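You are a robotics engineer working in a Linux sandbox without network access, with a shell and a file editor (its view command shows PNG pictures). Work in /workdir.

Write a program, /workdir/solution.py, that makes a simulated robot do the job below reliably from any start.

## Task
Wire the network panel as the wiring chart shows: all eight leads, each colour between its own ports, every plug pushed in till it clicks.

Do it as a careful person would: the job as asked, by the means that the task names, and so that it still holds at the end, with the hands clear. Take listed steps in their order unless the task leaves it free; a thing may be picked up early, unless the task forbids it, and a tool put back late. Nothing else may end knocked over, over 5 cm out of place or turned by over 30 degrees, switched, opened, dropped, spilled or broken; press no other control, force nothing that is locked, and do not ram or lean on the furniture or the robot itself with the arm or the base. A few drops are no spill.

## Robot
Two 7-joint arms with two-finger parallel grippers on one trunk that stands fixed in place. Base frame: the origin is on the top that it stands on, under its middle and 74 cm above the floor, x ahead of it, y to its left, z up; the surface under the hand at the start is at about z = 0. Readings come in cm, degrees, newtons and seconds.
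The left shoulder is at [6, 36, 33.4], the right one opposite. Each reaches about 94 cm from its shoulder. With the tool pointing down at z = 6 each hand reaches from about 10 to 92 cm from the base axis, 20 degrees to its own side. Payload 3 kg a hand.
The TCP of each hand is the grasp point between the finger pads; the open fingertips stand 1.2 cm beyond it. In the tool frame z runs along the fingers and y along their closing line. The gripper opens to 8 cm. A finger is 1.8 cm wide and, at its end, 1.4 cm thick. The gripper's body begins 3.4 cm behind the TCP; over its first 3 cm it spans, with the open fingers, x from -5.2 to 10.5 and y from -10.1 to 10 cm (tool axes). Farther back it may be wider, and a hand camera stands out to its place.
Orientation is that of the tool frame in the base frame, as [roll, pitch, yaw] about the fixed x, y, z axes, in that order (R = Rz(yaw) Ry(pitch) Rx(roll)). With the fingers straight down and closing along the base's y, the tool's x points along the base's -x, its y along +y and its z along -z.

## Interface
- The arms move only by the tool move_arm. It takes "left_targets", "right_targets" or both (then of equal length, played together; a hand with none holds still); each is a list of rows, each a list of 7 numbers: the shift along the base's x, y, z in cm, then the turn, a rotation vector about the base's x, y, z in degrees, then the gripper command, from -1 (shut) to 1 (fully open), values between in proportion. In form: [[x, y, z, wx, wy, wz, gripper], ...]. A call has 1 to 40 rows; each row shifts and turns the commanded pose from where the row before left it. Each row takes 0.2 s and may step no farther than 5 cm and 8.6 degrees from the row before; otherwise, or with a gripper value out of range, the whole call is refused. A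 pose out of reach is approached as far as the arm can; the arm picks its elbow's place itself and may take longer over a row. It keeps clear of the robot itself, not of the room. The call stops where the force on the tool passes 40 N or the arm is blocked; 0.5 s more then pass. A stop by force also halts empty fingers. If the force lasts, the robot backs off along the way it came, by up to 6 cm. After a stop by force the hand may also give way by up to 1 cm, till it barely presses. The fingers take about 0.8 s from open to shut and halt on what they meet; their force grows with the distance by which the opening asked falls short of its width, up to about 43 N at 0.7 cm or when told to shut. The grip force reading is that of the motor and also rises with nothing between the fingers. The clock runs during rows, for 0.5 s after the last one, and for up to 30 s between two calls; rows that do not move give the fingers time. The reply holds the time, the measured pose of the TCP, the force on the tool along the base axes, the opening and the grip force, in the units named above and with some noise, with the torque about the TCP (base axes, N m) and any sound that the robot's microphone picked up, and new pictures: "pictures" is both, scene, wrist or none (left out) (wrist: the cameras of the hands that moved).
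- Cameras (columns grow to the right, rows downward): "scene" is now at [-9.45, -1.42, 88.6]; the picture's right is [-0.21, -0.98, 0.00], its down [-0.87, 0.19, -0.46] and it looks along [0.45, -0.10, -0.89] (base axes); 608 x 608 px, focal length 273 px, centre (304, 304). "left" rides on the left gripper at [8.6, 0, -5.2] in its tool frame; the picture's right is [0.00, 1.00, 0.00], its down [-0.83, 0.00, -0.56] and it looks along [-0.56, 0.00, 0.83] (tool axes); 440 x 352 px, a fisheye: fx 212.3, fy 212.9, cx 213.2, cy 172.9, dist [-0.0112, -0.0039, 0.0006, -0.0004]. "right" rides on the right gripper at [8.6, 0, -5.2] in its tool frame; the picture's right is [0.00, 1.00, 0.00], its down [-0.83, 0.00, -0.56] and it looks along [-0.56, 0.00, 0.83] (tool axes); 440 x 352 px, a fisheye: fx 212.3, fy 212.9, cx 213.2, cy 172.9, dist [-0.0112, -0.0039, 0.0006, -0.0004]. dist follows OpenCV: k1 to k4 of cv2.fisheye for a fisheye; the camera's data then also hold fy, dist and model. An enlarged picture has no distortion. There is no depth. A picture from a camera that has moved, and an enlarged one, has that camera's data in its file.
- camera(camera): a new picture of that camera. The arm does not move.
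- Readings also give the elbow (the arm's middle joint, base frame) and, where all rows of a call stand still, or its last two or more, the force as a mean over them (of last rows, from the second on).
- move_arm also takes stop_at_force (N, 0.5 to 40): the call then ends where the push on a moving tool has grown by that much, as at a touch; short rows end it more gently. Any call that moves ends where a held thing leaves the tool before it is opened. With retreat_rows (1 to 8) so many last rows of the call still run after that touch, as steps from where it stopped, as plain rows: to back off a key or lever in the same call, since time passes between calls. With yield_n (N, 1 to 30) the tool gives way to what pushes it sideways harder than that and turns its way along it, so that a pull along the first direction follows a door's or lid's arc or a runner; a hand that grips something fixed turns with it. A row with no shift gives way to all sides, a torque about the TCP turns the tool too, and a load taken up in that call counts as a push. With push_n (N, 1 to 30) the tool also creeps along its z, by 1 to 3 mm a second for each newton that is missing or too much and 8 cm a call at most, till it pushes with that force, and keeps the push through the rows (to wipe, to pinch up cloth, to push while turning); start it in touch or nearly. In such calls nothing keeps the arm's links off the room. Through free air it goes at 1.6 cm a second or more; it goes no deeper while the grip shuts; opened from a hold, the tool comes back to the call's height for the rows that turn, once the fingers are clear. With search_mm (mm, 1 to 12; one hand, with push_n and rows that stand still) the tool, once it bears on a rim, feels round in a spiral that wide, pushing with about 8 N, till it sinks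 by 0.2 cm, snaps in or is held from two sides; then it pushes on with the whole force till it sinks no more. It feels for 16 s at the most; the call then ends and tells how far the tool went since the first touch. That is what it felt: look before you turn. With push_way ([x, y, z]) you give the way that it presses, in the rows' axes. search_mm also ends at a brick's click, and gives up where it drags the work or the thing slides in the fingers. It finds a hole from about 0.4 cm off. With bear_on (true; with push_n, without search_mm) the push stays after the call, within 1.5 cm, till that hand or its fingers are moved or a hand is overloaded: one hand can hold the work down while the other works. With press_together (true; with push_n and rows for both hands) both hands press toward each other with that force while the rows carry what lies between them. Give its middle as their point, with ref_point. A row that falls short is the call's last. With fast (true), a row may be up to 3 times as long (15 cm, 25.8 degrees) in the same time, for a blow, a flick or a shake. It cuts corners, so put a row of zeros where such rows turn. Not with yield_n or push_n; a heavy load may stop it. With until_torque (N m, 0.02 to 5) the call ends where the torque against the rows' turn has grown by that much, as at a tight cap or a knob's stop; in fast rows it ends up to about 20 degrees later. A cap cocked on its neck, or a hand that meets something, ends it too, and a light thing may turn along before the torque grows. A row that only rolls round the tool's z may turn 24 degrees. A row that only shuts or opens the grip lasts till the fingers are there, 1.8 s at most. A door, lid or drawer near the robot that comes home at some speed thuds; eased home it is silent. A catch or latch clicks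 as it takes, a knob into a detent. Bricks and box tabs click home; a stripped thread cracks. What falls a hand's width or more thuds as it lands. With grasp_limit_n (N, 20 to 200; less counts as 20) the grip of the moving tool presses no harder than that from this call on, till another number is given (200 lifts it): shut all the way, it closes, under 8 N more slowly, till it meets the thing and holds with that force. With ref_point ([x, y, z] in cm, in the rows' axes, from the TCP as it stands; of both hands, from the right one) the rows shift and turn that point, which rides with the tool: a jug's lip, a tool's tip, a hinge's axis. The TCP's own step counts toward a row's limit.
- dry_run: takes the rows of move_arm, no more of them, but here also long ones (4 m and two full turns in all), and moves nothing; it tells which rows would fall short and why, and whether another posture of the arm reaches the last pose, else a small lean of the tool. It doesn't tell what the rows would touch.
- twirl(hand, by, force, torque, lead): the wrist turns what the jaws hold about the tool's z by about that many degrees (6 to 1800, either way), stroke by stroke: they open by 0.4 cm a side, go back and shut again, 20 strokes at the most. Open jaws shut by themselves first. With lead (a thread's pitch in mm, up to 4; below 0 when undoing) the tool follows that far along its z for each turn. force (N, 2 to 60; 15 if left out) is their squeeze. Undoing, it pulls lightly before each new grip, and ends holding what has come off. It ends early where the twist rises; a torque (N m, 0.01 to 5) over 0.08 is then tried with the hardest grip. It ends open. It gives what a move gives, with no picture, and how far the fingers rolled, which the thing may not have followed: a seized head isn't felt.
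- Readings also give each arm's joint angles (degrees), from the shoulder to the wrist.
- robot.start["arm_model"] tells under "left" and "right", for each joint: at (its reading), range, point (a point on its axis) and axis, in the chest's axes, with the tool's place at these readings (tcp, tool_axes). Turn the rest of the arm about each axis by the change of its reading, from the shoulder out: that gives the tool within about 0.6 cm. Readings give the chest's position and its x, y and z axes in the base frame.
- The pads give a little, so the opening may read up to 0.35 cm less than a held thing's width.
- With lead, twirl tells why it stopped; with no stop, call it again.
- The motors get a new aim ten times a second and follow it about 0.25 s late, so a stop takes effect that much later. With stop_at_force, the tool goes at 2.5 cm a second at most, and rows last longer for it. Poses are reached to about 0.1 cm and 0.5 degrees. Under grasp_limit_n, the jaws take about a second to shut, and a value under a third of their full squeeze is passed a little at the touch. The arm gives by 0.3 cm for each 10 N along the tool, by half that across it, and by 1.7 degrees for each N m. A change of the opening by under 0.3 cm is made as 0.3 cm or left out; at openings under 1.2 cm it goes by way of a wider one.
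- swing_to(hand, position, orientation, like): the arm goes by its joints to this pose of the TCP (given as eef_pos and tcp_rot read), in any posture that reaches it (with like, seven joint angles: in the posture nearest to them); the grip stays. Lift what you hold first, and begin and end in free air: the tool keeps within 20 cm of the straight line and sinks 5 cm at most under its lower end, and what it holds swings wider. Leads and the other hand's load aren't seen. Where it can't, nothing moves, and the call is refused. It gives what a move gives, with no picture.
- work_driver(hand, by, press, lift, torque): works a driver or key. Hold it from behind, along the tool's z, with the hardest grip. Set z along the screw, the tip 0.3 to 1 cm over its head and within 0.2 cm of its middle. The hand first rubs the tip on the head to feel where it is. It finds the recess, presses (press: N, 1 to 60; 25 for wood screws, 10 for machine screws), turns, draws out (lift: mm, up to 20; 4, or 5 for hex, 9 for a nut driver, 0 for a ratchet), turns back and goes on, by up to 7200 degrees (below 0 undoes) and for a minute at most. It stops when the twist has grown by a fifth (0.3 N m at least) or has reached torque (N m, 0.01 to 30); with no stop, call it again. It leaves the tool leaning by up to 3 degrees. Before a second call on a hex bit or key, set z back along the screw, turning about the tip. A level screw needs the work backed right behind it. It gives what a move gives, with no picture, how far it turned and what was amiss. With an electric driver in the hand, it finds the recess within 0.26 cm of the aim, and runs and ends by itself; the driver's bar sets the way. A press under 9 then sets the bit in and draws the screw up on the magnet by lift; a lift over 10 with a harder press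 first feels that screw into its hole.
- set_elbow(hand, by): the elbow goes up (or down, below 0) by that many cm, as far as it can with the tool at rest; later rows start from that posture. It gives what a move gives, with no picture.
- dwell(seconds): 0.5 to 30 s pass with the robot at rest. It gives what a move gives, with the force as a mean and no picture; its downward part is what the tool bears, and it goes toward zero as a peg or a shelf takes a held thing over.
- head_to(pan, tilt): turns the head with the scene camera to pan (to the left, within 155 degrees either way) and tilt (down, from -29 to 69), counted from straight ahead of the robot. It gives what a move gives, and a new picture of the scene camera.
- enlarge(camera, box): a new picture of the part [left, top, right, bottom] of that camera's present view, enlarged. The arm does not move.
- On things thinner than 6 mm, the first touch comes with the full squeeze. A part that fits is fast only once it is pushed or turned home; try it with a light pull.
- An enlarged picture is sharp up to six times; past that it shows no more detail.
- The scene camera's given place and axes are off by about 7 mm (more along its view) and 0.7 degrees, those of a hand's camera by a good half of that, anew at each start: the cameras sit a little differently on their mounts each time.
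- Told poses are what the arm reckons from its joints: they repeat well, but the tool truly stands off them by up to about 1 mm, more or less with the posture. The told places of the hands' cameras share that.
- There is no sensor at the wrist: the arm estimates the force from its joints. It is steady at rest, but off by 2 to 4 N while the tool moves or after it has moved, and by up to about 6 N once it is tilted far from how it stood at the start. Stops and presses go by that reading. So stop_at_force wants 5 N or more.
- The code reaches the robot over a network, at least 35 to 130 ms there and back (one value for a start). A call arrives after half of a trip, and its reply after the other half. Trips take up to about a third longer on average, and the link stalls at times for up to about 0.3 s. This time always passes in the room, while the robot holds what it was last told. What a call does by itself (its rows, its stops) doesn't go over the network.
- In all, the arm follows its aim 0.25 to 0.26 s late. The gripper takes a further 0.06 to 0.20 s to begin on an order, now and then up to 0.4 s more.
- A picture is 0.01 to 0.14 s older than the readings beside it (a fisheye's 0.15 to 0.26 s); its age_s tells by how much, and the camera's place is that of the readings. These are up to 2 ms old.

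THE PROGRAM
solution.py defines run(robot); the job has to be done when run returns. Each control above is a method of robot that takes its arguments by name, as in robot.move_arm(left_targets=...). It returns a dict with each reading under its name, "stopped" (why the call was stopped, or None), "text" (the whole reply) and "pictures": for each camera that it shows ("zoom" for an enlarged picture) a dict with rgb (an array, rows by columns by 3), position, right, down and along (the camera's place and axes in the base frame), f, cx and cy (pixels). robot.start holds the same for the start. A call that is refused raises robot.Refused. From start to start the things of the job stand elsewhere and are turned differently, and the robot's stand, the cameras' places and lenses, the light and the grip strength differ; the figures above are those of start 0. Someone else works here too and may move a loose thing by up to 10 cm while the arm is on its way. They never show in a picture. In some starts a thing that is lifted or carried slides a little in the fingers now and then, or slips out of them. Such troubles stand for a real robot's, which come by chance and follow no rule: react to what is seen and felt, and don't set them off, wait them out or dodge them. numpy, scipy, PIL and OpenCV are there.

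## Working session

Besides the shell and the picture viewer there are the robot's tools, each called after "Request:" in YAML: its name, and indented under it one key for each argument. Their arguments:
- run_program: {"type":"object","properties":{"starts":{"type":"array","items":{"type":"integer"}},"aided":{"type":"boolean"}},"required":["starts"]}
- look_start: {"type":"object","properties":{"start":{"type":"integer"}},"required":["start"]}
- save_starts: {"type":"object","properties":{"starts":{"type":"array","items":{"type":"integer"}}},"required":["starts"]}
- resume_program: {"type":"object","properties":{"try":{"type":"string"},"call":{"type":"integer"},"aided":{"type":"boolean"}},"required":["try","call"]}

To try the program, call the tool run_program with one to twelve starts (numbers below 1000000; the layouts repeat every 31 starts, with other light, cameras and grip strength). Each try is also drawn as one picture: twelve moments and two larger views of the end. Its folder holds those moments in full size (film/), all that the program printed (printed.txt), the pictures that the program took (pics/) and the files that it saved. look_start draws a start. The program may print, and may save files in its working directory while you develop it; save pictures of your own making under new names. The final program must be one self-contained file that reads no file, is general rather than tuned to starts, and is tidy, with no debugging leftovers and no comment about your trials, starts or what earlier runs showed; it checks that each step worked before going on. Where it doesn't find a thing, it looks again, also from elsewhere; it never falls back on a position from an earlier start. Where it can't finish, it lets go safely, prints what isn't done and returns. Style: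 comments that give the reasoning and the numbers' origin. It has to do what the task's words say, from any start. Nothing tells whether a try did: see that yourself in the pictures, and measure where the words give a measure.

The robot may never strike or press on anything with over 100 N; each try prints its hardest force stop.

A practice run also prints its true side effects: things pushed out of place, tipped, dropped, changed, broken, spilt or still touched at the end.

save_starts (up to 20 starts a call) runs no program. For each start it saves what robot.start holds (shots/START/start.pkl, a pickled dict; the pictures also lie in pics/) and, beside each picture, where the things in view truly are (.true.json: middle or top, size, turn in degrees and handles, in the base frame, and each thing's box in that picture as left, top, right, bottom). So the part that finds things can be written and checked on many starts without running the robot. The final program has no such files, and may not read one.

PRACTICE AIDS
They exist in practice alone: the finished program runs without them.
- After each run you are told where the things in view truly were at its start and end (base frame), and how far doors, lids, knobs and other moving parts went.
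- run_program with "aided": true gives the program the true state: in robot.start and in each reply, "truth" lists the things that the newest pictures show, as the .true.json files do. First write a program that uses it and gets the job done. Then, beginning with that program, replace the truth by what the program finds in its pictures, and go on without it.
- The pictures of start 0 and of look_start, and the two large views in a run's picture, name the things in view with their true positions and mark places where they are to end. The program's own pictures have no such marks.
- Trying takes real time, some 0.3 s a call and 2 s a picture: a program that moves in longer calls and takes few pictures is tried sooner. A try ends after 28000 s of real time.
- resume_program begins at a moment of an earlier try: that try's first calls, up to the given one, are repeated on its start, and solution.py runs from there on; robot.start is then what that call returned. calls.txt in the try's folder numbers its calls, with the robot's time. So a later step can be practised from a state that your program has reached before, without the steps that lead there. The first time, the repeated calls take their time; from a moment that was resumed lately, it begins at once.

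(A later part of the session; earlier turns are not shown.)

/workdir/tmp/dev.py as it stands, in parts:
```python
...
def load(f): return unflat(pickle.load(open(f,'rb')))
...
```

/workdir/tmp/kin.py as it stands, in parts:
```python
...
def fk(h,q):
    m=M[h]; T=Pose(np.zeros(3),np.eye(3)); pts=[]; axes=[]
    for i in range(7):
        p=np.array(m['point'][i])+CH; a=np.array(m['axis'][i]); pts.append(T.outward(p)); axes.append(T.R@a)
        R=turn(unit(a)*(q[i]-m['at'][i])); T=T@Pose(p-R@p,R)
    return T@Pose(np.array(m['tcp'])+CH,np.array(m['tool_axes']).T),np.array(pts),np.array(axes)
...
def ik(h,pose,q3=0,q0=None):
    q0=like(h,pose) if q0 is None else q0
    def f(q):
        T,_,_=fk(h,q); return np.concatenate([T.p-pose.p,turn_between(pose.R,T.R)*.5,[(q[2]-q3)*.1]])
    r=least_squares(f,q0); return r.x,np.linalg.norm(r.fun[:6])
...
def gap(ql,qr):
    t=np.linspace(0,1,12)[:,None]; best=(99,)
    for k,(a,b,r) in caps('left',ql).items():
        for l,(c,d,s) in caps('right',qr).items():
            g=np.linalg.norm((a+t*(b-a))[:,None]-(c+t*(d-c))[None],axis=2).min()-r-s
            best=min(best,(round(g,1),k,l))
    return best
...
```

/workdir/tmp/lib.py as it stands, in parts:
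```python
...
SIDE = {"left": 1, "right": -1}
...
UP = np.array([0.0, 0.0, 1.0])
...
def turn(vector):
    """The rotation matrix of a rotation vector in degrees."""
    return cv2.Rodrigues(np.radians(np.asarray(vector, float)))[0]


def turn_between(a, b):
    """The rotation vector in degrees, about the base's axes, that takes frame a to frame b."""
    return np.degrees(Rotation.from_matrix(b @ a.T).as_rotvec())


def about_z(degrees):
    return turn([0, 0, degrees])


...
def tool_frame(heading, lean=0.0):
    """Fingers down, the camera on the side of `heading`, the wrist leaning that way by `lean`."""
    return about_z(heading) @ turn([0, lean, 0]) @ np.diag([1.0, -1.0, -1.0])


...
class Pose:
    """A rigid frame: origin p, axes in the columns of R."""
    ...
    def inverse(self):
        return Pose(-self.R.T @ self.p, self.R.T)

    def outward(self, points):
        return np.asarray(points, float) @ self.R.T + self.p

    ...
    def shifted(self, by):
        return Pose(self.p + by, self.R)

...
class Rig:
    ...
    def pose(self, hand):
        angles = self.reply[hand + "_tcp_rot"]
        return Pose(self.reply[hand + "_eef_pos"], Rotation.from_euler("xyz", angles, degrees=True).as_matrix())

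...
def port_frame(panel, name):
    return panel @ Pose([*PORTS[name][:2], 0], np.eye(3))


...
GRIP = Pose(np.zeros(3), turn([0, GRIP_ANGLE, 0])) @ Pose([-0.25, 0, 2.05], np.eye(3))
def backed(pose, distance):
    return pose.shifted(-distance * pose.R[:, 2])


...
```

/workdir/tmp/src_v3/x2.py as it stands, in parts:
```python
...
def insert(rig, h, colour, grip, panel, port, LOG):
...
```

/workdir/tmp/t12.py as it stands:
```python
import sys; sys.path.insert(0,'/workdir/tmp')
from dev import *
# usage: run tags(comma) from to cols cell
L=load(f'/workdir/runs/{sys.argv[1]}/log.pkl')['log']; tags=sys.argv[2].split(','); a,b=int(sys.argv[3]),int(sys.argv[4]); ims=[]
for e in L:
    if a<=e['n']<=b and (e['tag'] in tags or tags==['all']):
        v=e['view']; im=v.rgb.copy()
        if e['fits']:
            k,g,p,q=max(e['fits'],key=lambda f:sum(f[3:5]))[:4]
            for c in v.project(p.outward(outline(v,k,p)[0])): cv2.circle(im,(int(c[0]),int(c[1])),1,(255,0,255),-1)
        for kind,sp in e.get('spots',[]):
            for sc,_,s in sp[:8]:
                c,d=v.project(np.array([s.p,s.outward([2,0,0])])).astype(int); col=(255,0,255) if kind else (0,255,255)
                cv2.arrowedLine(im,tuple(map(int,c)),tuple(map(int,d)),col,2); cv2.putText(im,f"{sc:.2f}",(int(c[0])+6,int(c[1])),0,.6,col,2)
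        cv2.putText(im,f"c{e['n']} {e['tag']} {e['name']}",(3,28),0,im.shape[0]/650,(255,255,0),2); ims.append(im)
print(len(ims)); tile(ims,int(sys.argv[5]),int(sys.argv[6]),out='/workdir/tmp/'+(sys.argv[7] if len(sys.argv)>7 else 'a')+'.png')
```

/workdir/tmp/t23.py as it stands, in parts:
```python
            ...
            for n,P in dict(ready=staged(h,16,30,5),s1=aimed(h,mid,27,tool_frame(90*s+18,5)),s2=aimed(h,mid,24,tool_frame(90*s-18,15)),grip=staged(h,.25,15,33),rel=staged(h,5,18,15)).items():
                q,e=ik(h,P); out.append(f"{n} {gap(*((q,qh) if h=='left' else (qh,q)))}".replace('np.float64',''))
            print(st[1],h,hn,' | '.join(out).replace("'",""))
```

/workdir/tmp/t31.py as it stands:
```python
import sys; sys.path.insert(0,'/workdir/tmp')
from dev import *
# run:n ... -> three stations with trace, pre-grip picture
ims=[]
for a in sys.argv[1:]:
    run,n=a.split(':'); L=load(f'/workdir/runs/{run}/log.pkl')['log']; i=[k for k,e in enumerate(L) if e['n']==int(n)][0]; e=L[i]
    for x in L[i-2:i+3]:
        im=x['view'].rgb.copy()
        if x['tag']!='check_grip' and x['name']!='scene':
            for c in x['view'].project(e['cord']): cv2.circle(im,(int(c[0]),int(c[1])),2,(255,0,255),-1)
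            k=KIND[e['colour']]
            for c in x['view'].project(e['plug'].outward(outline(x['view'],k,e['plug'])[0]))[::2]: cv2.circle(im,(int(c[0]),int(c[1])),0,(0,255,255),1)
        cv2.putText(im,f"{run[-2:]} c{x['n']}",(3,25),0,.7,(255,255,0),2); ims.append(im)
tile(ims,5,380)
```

View /workdir/tmp/a.png

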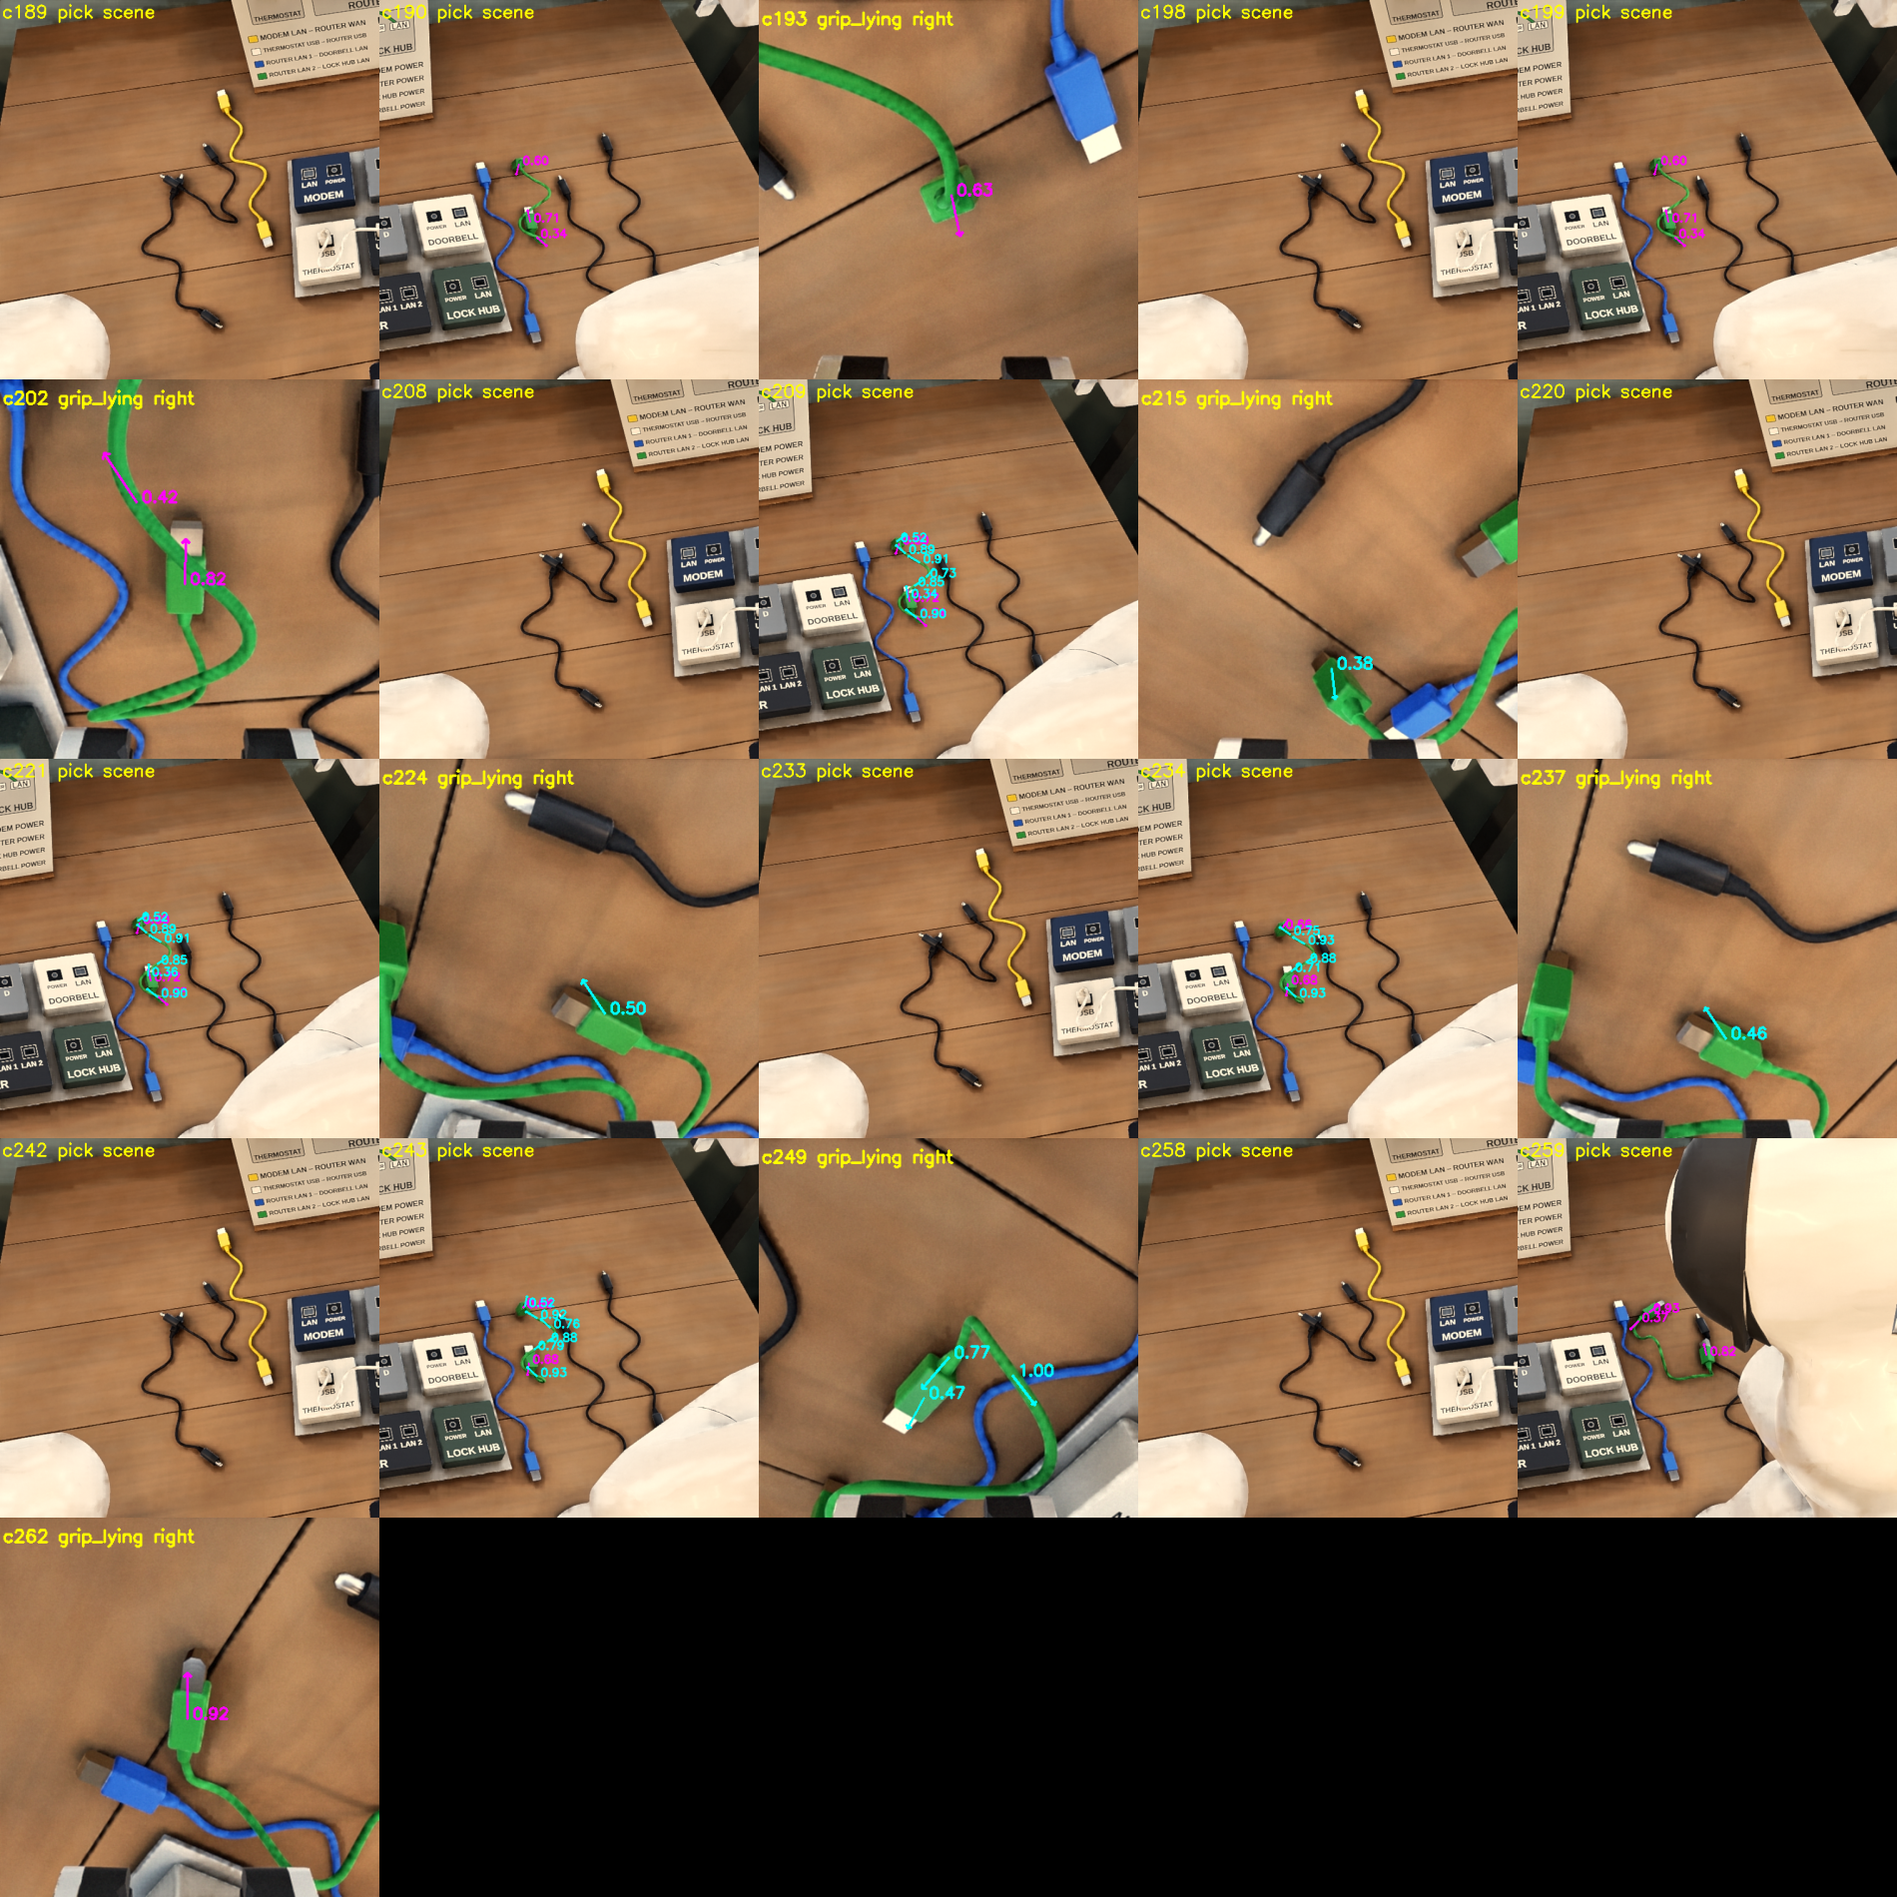

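```bash
cd /workdir && cat > tmp/t34.py <<'E'
import sys; sys.path.insert(0,'/workdir/tmp')
from kin import *
np.set_printoptions(suppress=True,linewidth=200)
P=np.load('tmp/panels.npy')
def room(h,T):
    return np.linalg.norm((backed(T,20.7).p-[6,36*SIDE[h],0])[:2])
def show(h,T):
    q,e=ik(h,T); return f"r{room(h,T):.0f} {np.round(q[[1,3,4,5,6]]).astype(int).tolist()}"+('!' if e>.1 else '')
for i in (13,14,17,0,18,12):
    panel=Pose([*P[i,:2],3.4],about_z(P[i,2])); print('layout',i,P[i])
    for h,port in (('right','LOCK HUB LAN'),('right','LOCK HUB POWER'),('left','THERMOSTAT USB')):
        seat=port_frame(panel,port)@Pose(np.zeros(3),tool_frame(0))@GRIP.inverse()
        print('  ',port,[show(h,seat.shifted(z*UP)) for z in (0,5,12)])
    for h,port in (('right','THERMOSTAT USB'),('right','ROUTER LAN 1'),('left','ROUTER WAN'),('left','ROUTER POWER')):
        s=SIDE[h]; p=port_frame(panel,port).outward([0,15*s,13])
        print('   wait',h,port,[show(h,Pose(p,panel.R@turn([0,pitch,0])@tool_frame(90*s,l))) for pitch,l in ((0,20),(20,15),(35,15))])
E
python tmp/t34.py; python tmp/t31.py 023_start66:180 023_start66:319 023_start66:422 023_start66:442
```

```text
layout 13 [ 20.8579848  -14.47037808   6.        ]
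   LOCK HUB LAN ['r29 [1, 172, 7, 39, -179]', 'r29 [-13, 174, 5, 52, -177]', 'r29 [-30, 172, 4, 71, -176]']
   LOCK HUB POWER ['r29 [2, 171, 14, 40, -177]', 'r29 [-12, 173, 11, 52, -173]', 'r29 [-29, 171, 8, 70, -171]']
   THERMOSTAT USB ['r43 [17, 146, 48, 43, -156]', 'r43 [8, 148, 42, 48, -150]', 'r43 [-3, 149, 36, 56, -142]']
   wait right THERMOSTAT USB ['r21 [-41, 188, 37, 22, -73]', 'r28 [-29, 176, 35, 46, -76]', 'r32 [-19, 167, 36, 60, -80]']
   wait right ROUTER LAN 1 ['r18 [-72, 195, 22, 64, -115]', 'r24 [-42, 182, 14, 63, -103]', 'r29 [-26, 172, 12, 70, -100]']
   wait left ROUTER WAN ['r28 [-17, 174, 41, 4, -49]', 'r32 [-16, 166, 50, 32, -61]', 'r35 [-11, 161, 55, 48, -69]']
   wait left ROUTER POWER ['r31 [-12, 169, 40, 4, -47]', 'r35 [-11, 161, 51, 31, -60]', 'r38 [-6, 156, 56, 47, -67]']
layout 14 [ 23.51096177 -16.35276253  -4.        ]
   LOCK HUB LAN ['r28 [0, 174, 9, 39, -178]', 'r28 [-15, 175, 7, 52, -176]', 'r28 [-32, 174, 5, 71, -174]']
   LOCK HUB POWER ['r29 [1, 172, 17, 39, -176]', 'r29 [-13, 174, 13, 52, -172]', 'r29 [-30, 172, 10, 70, -169]']
   THERMOSTAT USB ['r49 [22, 136, 34, 50, -157]', 'r49 [14, 137, 31, 55, -153]', 'r49 [5, 137, 28, 63, -148]']
   wait right THERMOSTAT USB ['r21 [-41, 188, 36, 20, -69]', 'r28 [-30, 176, 36, 45, -74]', 'r32 [-19, 168, 38, 59, -79]']
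   wait right ROUTER LAN 1 ['r17 [-82, 198, 21, 71, -111]', 'r23 [-46, 183, 15, 64, -101]', 'r28 [-28, 174, 13, 71, -98]']
   wait left ROUTER WAN ['r33 [-11, 165, 49, 12, -75]', 'r39 [-7, 155, 41, 40, -71]', 'r42 [-1, 148, 43, 56, -73]']
   wait left ROUTER POWER ['r36 [-6, 160, 47, 12, -71]', 'r41 [-3, 151, 42, 39, -68]', 'r45 [3, 144, 45, 56, -71]']
layout 17 [ 23.50274128 -10.8237144    2.        ]
   LOCK HUB LAN ['r31 [3, 169, 15, 41, -176]', 'r31 [-10, 170, 11, 52, -173]', 'r31 [-25, 169, 9, 69, -170]']
   LOCK HUB POWER ['r32 [5, 166, 21, 41, -174]', 'r32 [-8, 168, 16, 52, -170]', 'r32 [-23, 167, 13, 67, -166]']
   THERMOSTAT USB ['r43 [16, 147, 39, 45, -160]', 'r43 [7, 148, 35, 51, -154]', 'r43 [-4, 149, 30, 60, -148]']
   wait right THERMOSTAT USB ['r25 [-27, 179, 46, 15, -76]', 'r32 [-20, 169, 39, 42, -74]', 'r35 [-12, 161, 40, 58, -78]']
   wait right ROUTER LAN 1 ['r18 [-66, 194, 25, 53, -101]', 'r25 [-39, 180, 20, 59, -95]', 'r30 [-24, 171, 18, 68, -94]']
   wait left ROUTER WAN ['r27 [-21, 176, 48, 10, -68]', 'r33 [-17, 166, 43, 38, -69]', 'r36 [-10, 160, 46, 54, -74]']
   wait left ROUTER POWER ['r30 [-15, 170, 48, 9, -66]', 'r35 [-12, 162, 45, 36, -67]', 'r38 [-6, 155, 48, 53, -72]']
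layout 0 [26.16735204 -7.92146417 -1.        ]
   LOCK HUB LAN ['r33 [6, 164, 20, 42, -174]', 'r33 [-6, 166, 16, 52, -170]', 'r33 [-20, 165, 13, 67, -166]']
   LOCK HUB POWER ['r35 [7, 161, 24, 43, -172]', 'r35 [-4, 163, 20, 52, -167]', 'r35 [-17, 162, 16, 66, -163]']
   THERMOSTAT USB ['r43 [16, 146, 32, 47, -163]', 'r43 [8, 147, 29, 53, -158]', 'r43 [-3, 147, 25, 63, -153]']
   wait right THERMOSTAT USB ['r29 [-18, 172, 49, 13, -77]', 'r35 [-14, 163, 40, 40, -73]', 'r39 [-7, 155, 42, 57, -76]']
   wait right ROUTER LAN 1 ['r20 [-54, 191, 30, 40, -95]', 'r27 [-33, 177, 24, 54, -90]', 'r31 [-20, 168, 23, 66, -90]']
   wait left ROUTER WAN ['r28 [-22, 175, 48, 16, -81]', 'r34 [-16, 164, 38, 42, -76]', 'r38 [-8, 156, 39, 59, -78]']
   wait left ROUTER POWER ['r30 [-16, 170, 49, 14, -79]', 'r36 [-12, 161, 40, 41, -73]', 'r40 [-5, 153, 41, 57, -76]']
layout 18 [25.50068537 -0.7452025   1.        ]
   LOCK HUB LAN ['r37 [9, 158, 26, 44, -170]', 'r37 [-1, 160, 22, 52, -165]', 'r37 [-14, 159, 18, 65, -161]']
   LOCK HUB POWER ['r39 [11, 155, 29, 45, -167]', 'r39 [1, 156, 25, 52, -163]', 'r39 [-11, 156, 21, 64, -157]']
   THERMOSTAT USB ['r38 [11, 156, 31, 44, -167]', 'r38 [0, 158, 27, 52, -162]', 'r38 [-12, 157, 22, 64, -157]']
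   wait right THERMOSTAT USB ['r34 [-9, 163, 48, 11, -71]', 'r40 [-5, 154, 42, 39, -68]', 'r43 [0, 147, 45, 55, -72]']
   wait right ROUTER LAN 1 ['r22 [-40, 186, 38, 26, -85]', 'r29 [-27, 173, 31, 49, -83]', 'r33 [-16, 164, 31, 63, -84]']
   wait left ROUTER WAN ['r22 [-39, 186, 39, 23, -80]', 'r29 [-27, 174, 33, 47, -79]', 'r33 [-16, 165, 34, 61, -82]']
   wait left ROUTER POWER ['r24 [-31, 182, 43, 18, -78]', 'r31 [-23, 171, 36, 44, -76]', 'r35 [-13, 162, 37, 59, -79]']
layout 12 [24.83950043 -2.43115486 -3.        ]
   LOCK HUB LAN ['r34 [7, 163, 30, 42, -171]', 'r34 [-5, 165, 24, 51, -165]', 'r34 [-19, 164, 20, 65, -159]']
   LOCK HUB POWER ['r36 [9, 159, 33, 43, -168]', 'r36 [-2, 161, 28, 51, -162]', 'r36 [-15, 161, 23, 63, -156]']
   THERMOSTAT USB ['r39 [12, 153, 29, 45, -167]', 'r39 [3, 154, 25, 53, -162]', 'r39 [-9, 154, 21, 64, -157]']
   wait right THERMOSTAT USB ['r32 [-11, 166, 48, 9, -67]', 'r38 [-9, 158, 44, 37, -67]', 'r41 [-3, 151, 48, 53, -71]']
   wait right ROUTER LAN 1 ['r19 [-52, 192, 31, 31, -76]', 'r26 [-34, 179, 31, 50, -80]', 'r30 [-22, 170, 32, 62, -83]']
   wait left ROUTER WAN ['r24 [-33, 182, 42, 22, -85]', 'r31 [-23, 170, 33, 46, -81]', 'r35 [-13, 162, 33, 61, -83]']
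   wait left ROUTER POWER ['r26 [-27, 178, 46, 18, -83]', 'r32 [-19, 167, 36, 44, -78]', 'r37 [-10, 159, 36, 60, -80]']
```

View /workdir/tmp/a.png

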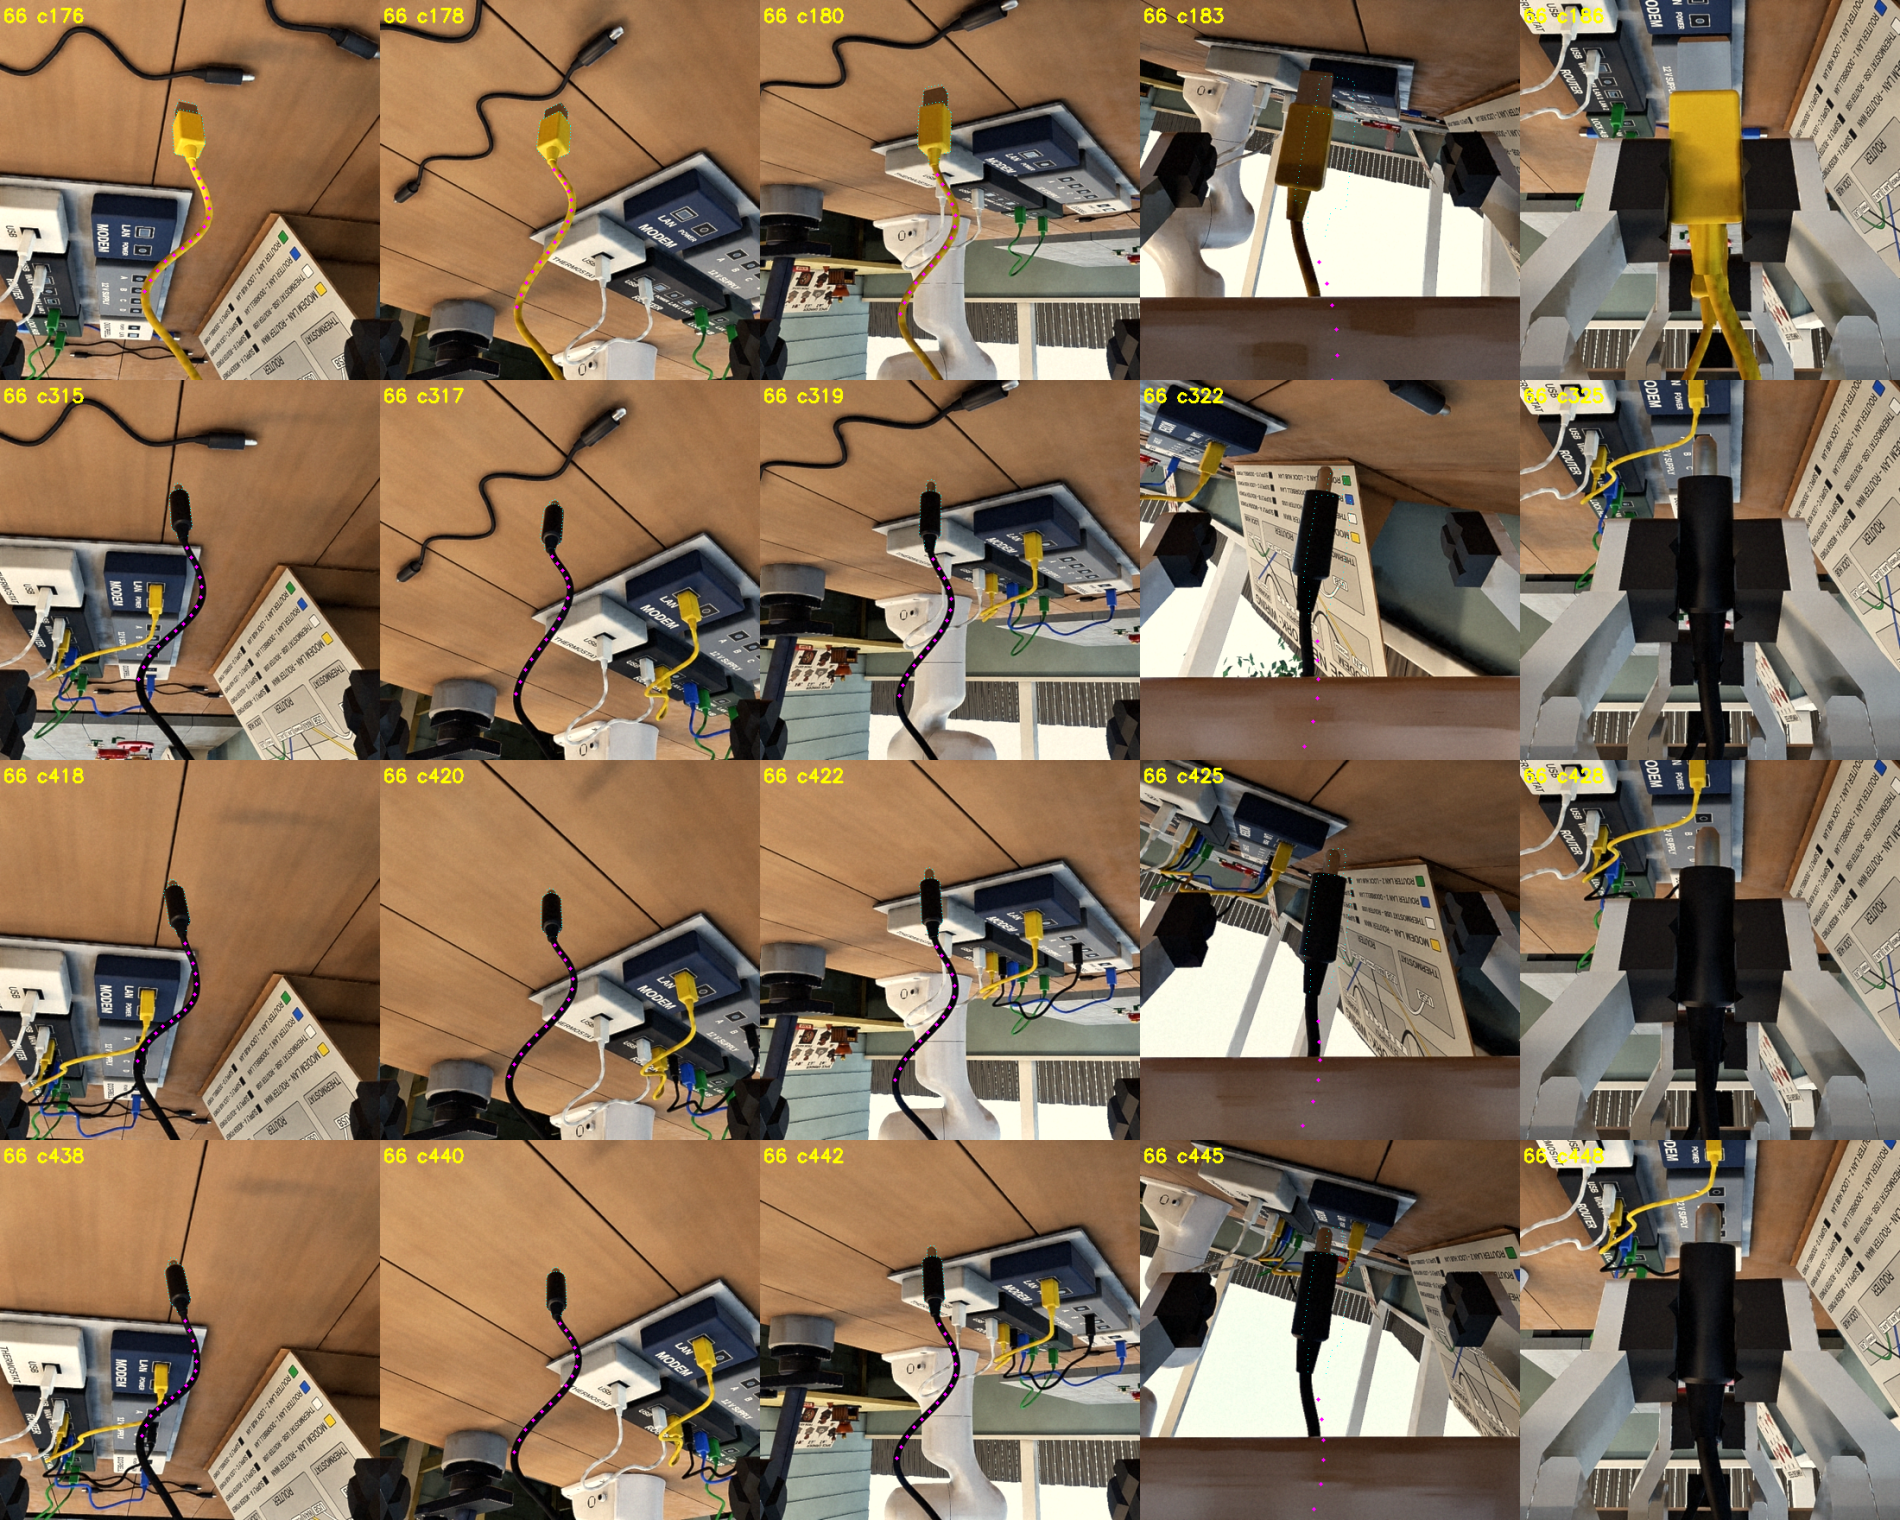

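```bash
cd /workdir && cat > tmp/t35.py <<'E'
import sys; sys.path.insert(0,'/workdir/tmp')
from kin import *
np.set_printoptions(suppress=True,linewidth=200)
def ik2(h,pose,q3,q0):
    def f(q):
        T,_,_=fk(h,q); return np.concatenate([T.p-pose.p,turn_between(pose.R,T.R)*.5,[(q[2]-q3)]])
    r=least_squares(f,q0); return r.x
for x,y in ((22.4,-33),(20.5,-33),(19,-33)):
    seat=Pose([x,y,3.4],tool_frame(0))@GRIP.inverse()
    for z in (0,5):
      T=seat.shifted(z*UP); q,_=ik('right',T)
      print(x,y,z)
      for sg in (1,-1):
        q1=q.copy()
        # swing by J1
        for d in (0,20,40,60,80):
            def f(qq):
                A,_,_=fk('right',qq); return np.concatenate([A.p-T.p,turn_between(T.R,A.R)*.5,[(qq[0]-q[0]-sg*d)]])
            for k in range(1): q1=least_squares(f,q1+[0,0,0,0,0,0,0]).x
            print('    ',np.round(q1).astype(int),fk('right',q1)[1][3].round(0))
E
python tmp/t35.py | head -70
```

```text
22.4 -33 0
     [   8    0    0  174    7   39 -179] [ 14. -35.  65.]
     [  28    0  -20  174    7   39 -179] [ 14. -35.  65.]
     [  48    1  -40  174    7   39 -179] [ 14. -35.  65.]
     [  68    1  -59  174    8   39 -180] [ 14. -34.  65.]
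     [  88    2  -78  173   12   39 -182] [ 14. -33.  65.]
     [   8    0    0  174    7   39 -179] [ 14. -35.  65.]
     [ -12    0   20  174    6   39 -179] [ 14. -35.  65.]
     [ -32    1   40  174    6   39 -178] [ 14. -35.  65.]
     [ -52    1   59  174    5   39 -178] [ 14. -35.  65.]
     [ -72    2   78  174    3   39 -176] [ 15. -36.  65.]
22.4 -33 5
     [   7  -14    0  175    5   52 -177] [  6. -36.  66.]
     [  27  -16  -24  175   -4   52 -171] [  6. -39.  66.]
     [  47  -20  -49  175  -15   54 -163] [  7. -44.  65.]
     [  67  -38  -79  172  -40   64 -144] [  6. -56.  59.]
     [  87  -30  -92  168  -35   57 -145] [ 13. -53.  61.]
     [   7  -14    0  175    5   52 -177] [  6. -36.  66.]
     [ -13  -15   23  175   13   53 -183] [  6. -33.  66.]
     [ -33  -19   48  174   23   56 -191] [  5. -28.  65.]
     [ -53  -35   76  172   43   66 -206] [  2. -18.  60.]
     [ -72  -37   92  167   47   67 -212] [  8. -15.  58.]
20.5 -33 0
     [   9   -1    0  177    8   38 -179] [ 13. -35.  65.]
     [  29   -2  -21  177    6   38 -178] [ 13. -35.  65.]
     [  49   -2  -41  177    5   38 -177] [ 13. -36.  65.]
     [  69   -3  -63  177    1   37 -175] [ 14. -37.  65.]
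     [  89  -13  -93  176  -22   39 -159] [ 14. -44.  64.]
     [   9   -1    0  177    8   38 -179] [ 13. -35.  65.]
     [ -11   -2   21  177    9   38 -180] [ 13. -35.  65.]
     [ -31   -2   41  177   10   38 -181] [ 13. -34.  65.]
     [ -51   -3   63  177   13   38 -183] [ 13. -33.  65.]
     [ -71  -11   90  175   30   42 -194] [ 12. -27.  64.]
20.5 -33 5
     [   8  -18    0  178    5   53 -177] [  4. -36.  66.]
     [  28  -19  -25  178   -6   53 -169] [  5. -41.  66.]
     [  48  -25  -53  178  -22   55 -158] [  5. -47.  64.]
     [  68  -68  -92  172  -61   87 -127] [  2. -66.  45.]
     [  87  -27  -93  171  -34   54 -146] [ 13. -51.  61.]
     [   8  -18    0  178    5   53 -177] [  4. -36.  66.]
     [ -12  -19   25  178   16   54 -184] [  4. -32.  66.]
     [ -32  -25   51  177   29   58 -194] [  2. -26.  64.]
     [ -52  -52   84  173   56   79 -215] [ -2. -12.  53.]
     [ -72  -34   92  169   46   64 -212] [  8. -16.  59.]
19 -33 0
     [   9   -3    0  179    9   37 -179] [ 12. -35.  65.]
     [  29   -3  -21  179    6   37 -177] [ 13. -36.  65.]
     [  49   -4  -43  179    2   36 -175] [ 13. -37.  65.]
     [  69   -7  -67  179   -7   37 -169] [ 13. -39.  65.]
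     [  89  -12  -93  178  -21   37 -160] [ 14. -43.  64.]
     [   9   -3    0  179    9   37 -179] [ 12. -35.  65.]
     [ -11   -3   21  179   11   37 -181] [ 12. -34.  65.]
     [ -31   -4   43  179   15   37 -183] [ 12. -33.  65.]
     [ -51   -6   66  179   21   38 -187] [ 12. -31.  65.]
     [ -71  -15   94  177   39   43 -199] [ 11. -25.  64.]
19 -33 5
     [   8  -21    0  181    6   53 -177] [  2. -37.  66.]
     [  28  -23  -27  181   -9   53 -167] [  3. -42.  65.]
     [  48  -30  -57  180  -28   57 -154] [  3. -50.  63.]
     [  68  -66  -92  174  -61   85 -127] [  3. -66.  46.]
     [  88  -25  -93  173  -33   51 -147] [ 14. -50.  62.]
     [   8  -21    0  181    6   53 -177] [  2. -37.  66.]
     [ -12  -22   27  180   19   55 -186] [  2. -31.  65.]
     [ -32  -29   55  179   35   60 -197] [ -0. -24.  63.]
     [ -52  -74   92  174   67   98 -223] [-6. -7. 42.]
     [ -71  -31   93  171   46   61 -211] [  8. -17.  60.]
```

```bash
cd /workdir && python tmp/t12.py 023_start63 pick,grip_lying 380 526 7 270
```

```text
20
```

View /workdir/tmp/a.png

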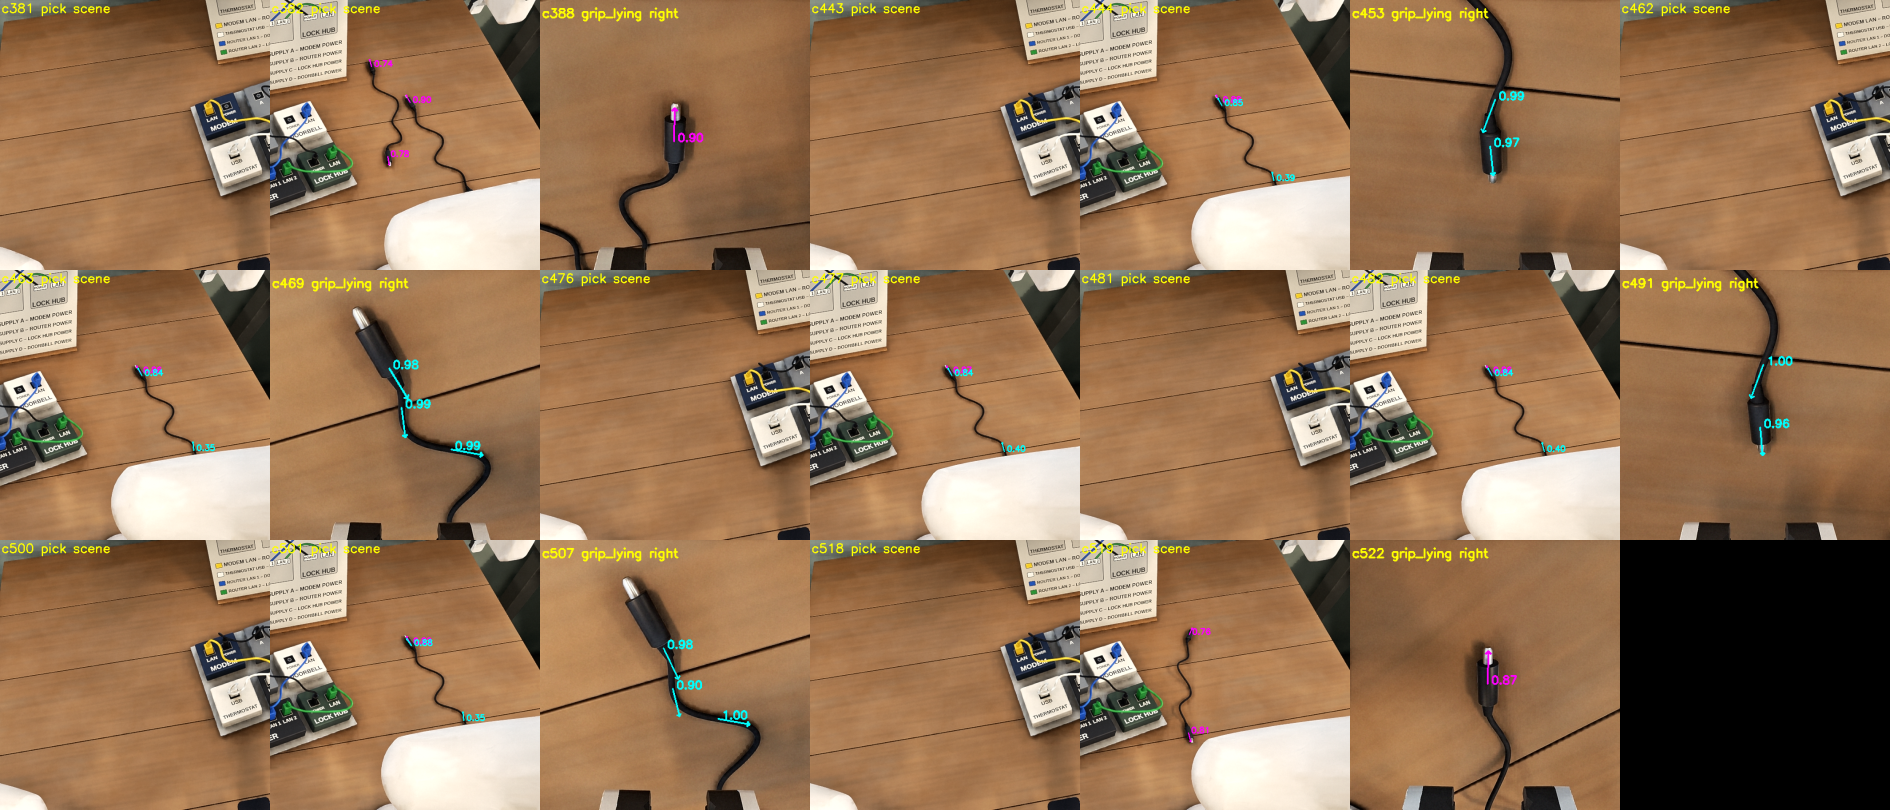

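```bash
cd /workdir && cat > tmp/t36.py <<'E'
import sys,re,glob; sys.path.insert(0,'/workdir/tmp')
from kin import *
import kin
B=np.array([(0,y,-7,3.6) for y in np.arange(-7.5,7.6,2.5)]+[(0,0,z,4.6) for z in np.arange(-12,-27,-3.5)]+[(x,0,-6.5,2) for x in (-3.5,5,9)]+[(0,y,-1,2) for y in (-3,0,3)])
def hg(a,b):
    d=np.linalg.norm(a.outward(B[:,:3])[:,None]-b.outward(B[:,:3]),axis=2)-B[:,3]-B[:,3,None]; i,j=np.unravel_index(d.argmin(),d.shape); return round(d.min(),1),B[i,:3].tolist(),B[j,:3].tolist()
seen=set()
for f in sorted(glob.glob('runs/02*/printed.txt')):
    L=open(f).read().splitlines()
    for k,l in enumerate(L):
        if 'meet the other' in l or 'passed its limit' in l:
            for m in L[k+1:k+3]:
                g=re.findall(r'\[([-\d\s]+)\]',m.split(']',1)[1]) if ' short ' in m else []
                if len(g)>=2:
                    ql,qr=(np.array(x.split(),float) for x in g[-2:]); a,b=fk('left',ql)[0],fk('right',qr)[0]
                    print(f[5:16],m.split()[1],m.split()[3:5],'FORCE' if 'limit' in l else '',hg(a,b),kin.gap(ql,qr)); break
E
python tmp/t36.py | tail -50
```

```text
Traceback (most recent call last):
  File "/workdir/tmp/t36.py", line 13, in <module>
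    g=re.findall(r'\[([-\d\s]+)\]',m.split(']',1)[1]) if ' short ' in m else []
                                   ~~~~~~~~~~~~~~^^^
IndexError: list index out of range
```

```bash
cd /workdir && sed -i "s/m.split(']',1)\[1\]) if ' short ' in m else/m.split(']',1)[1]) if '] short ' in m else/" tmp/t36.py && python tmp/t36.py | tail -60 | sed 's/np.float64//g'
```

```text
022_start33 c83] ['see_hanging', 'right']  ((5.1), [0.0, -7.5, -7.0], [0.0, 7.5, -7.0]) ((5.5), 'body', 'body')
022_start33 c90] ['see_hanging', 'right']  ((5.0), [0.0, -7.5, -7.0], [0.0, 7.5, -7.0]) ((5.3), 'body', 'body')
022_start34 c106] ['see_hanging', 'right']  ((5.0), [-3.5, 0.0, -6.5], [-3.5, 0.0, -6.5]) ((5.0), 'cam', 'cam')
022_start34 c113] ['see_hanging', 'right']  ((5.2), [-3.5, 0.0, -6.5], [-3.5, 0.0, -6.5]) ((5.2), 'cam', 'cam')
022_start34 c120] ['see_hanging', 'right']  ((5.2), [0.0, -7.5, -7.0], [0.0, 7.5, -7.0]) ((5.5), 'body', 'body')
022_start34 c122] ['see_hanging', 'right']  ((5.0), [-3.5, 0.0, -6.5], [-3.5, 0.0, -6.5]) ((5.0), 'cam', 'cam')
022_start34 c127] ['see_hanging', 'right']  ((5.4), [0.0, -7.5, -7.0], [0.0, 7.5, -7.0]) ((5.7), 'body', 'body')
022_start34 c129] ['see_hanging', 'right']  ((4.9), [-3.5, 0.0, -6.5], [-3.5, 0.0, -6.5]) ((4.9), 'cam', 'cam')
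022_start34 c138] ['see_hanging', 'right']  ((4.7), [-3.5, 0.0, -6.5], [-3.5, 0.0, -6.5]) ((4.7), 'cam', 'cam')
022_start34 c145] ['see_hanging', 'right']  ((5.3), [-3.5, 0.0, -6.5], [-3.5, 0.0, -6.5]) ((5.3), 'cam', 'cam')
022_start44 c166] ['take_hanging', 'left']  ((15.3), [-3.5, 0.0, -6.5], [0.0, -3.0, -1.0]) ((4.9), 'fore', 'body')
023_start62 c226] ['grip_lying', 'right'] FORCE ((79.1), [-3.5, 0.0, -6.5], [0.0, -7.5, -7.0]) ((57.7), 'upper', 'fore')
023_start62 c571] ['take_hanging', 'left']  ((3.9), [0.0, 0.0, -26.0], [0.0, 7.5, -7.0]) ((3.9), 'j6', 'fing')
023_start62 c574] ['park', 'left'] FORCE ((-0.7), [0.0, -7.5, -7.0], [0.0, 7.5, -7.0]) ((-0.5), 'body', 'body')
023_start62 c575] ['park', 'left'] FORCE ((-1.2), [0.0, -7.5, -7.0], [0.0, 7.5, -7.0]) ((-1.0), 'body', 'body')
023_start62 c578] ['dangle', 'right'] FORCE ((0.7), [0.0, -7.5, -7.0], [0.0, 7.5, -7.0]) ((0.9), 'body', 'body')
023_start62 c611] ['take_hanging', 'left']  ((0.4), [0.0, 0.0, -19.0], [0.0, 3.0, -1.0]) ((-0.1), 'j6', 'fing')
023_start62 c614] ['park', 'left']  ((0.3), [0.0, 0.0, -19.0], [0.0, 3.0, -1.0]) ((0.1), 'j6', 'fing')
023_start62 c615] ['park', 'left']  ((0.3), [0.0, 0.0, -19.0], [0.0, 3.0, -1.0]) ((0.1), 'j6', 'fing')
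023_start62 c687] ['take_hanging', 'right']  ((0.5), [-3.5, 0.0, -6.5], [0.0, 0.0, -22.5]) ((-0.0), 'cam', 'j6')
023_start62 c719] ['take_hanging', 'right']  ((0.4), [-3.5, 0.0, -6.5], [0.0, 0.0, -19.0]) ((-0.2), 'cam', 'j6')
023_start62 c751] ['take_hanging', 'right']  ((0.1), [-3.5, 0.0, -6.5], [0.0, 0.0, -22.5]) ((-0.4), 'cam', 'j6')
023_start62 c889] ['park', 'left'] FORCE ((0.6), [0.0, 7.5, -7.0], [0.0, -3.0, -1.0]) ((-0.2), 'body', 'fing')
023_start66 c256] ['see_hanging', 'right']  ((7.1), [0.0, -7.5, -7.0], [0.0, 7.5, -7.0]) ((6.5), 'fore', 'j6')
023_start66 c258] ['see_hanging', 'right']  ((7.2), [-3.5, 0.0, -6.5], [-3.5, 0.0, -6.5]) ((7.2), 'cam', 'cam')
023_start66 c314] ['see_hanging', 'left']  ((6.7), [-3.5, 0.0, -6.5], [-3.5, 0.0, -6.5]) ((6.7), 'cam', 'cam')
023_start66 c569] ['take_hanging', 'left']  ((7.1), [0.0, -7.5, -7.0], [0.0, 3.0, -1.0]) ((4.1), 'fore', 'cam')
```

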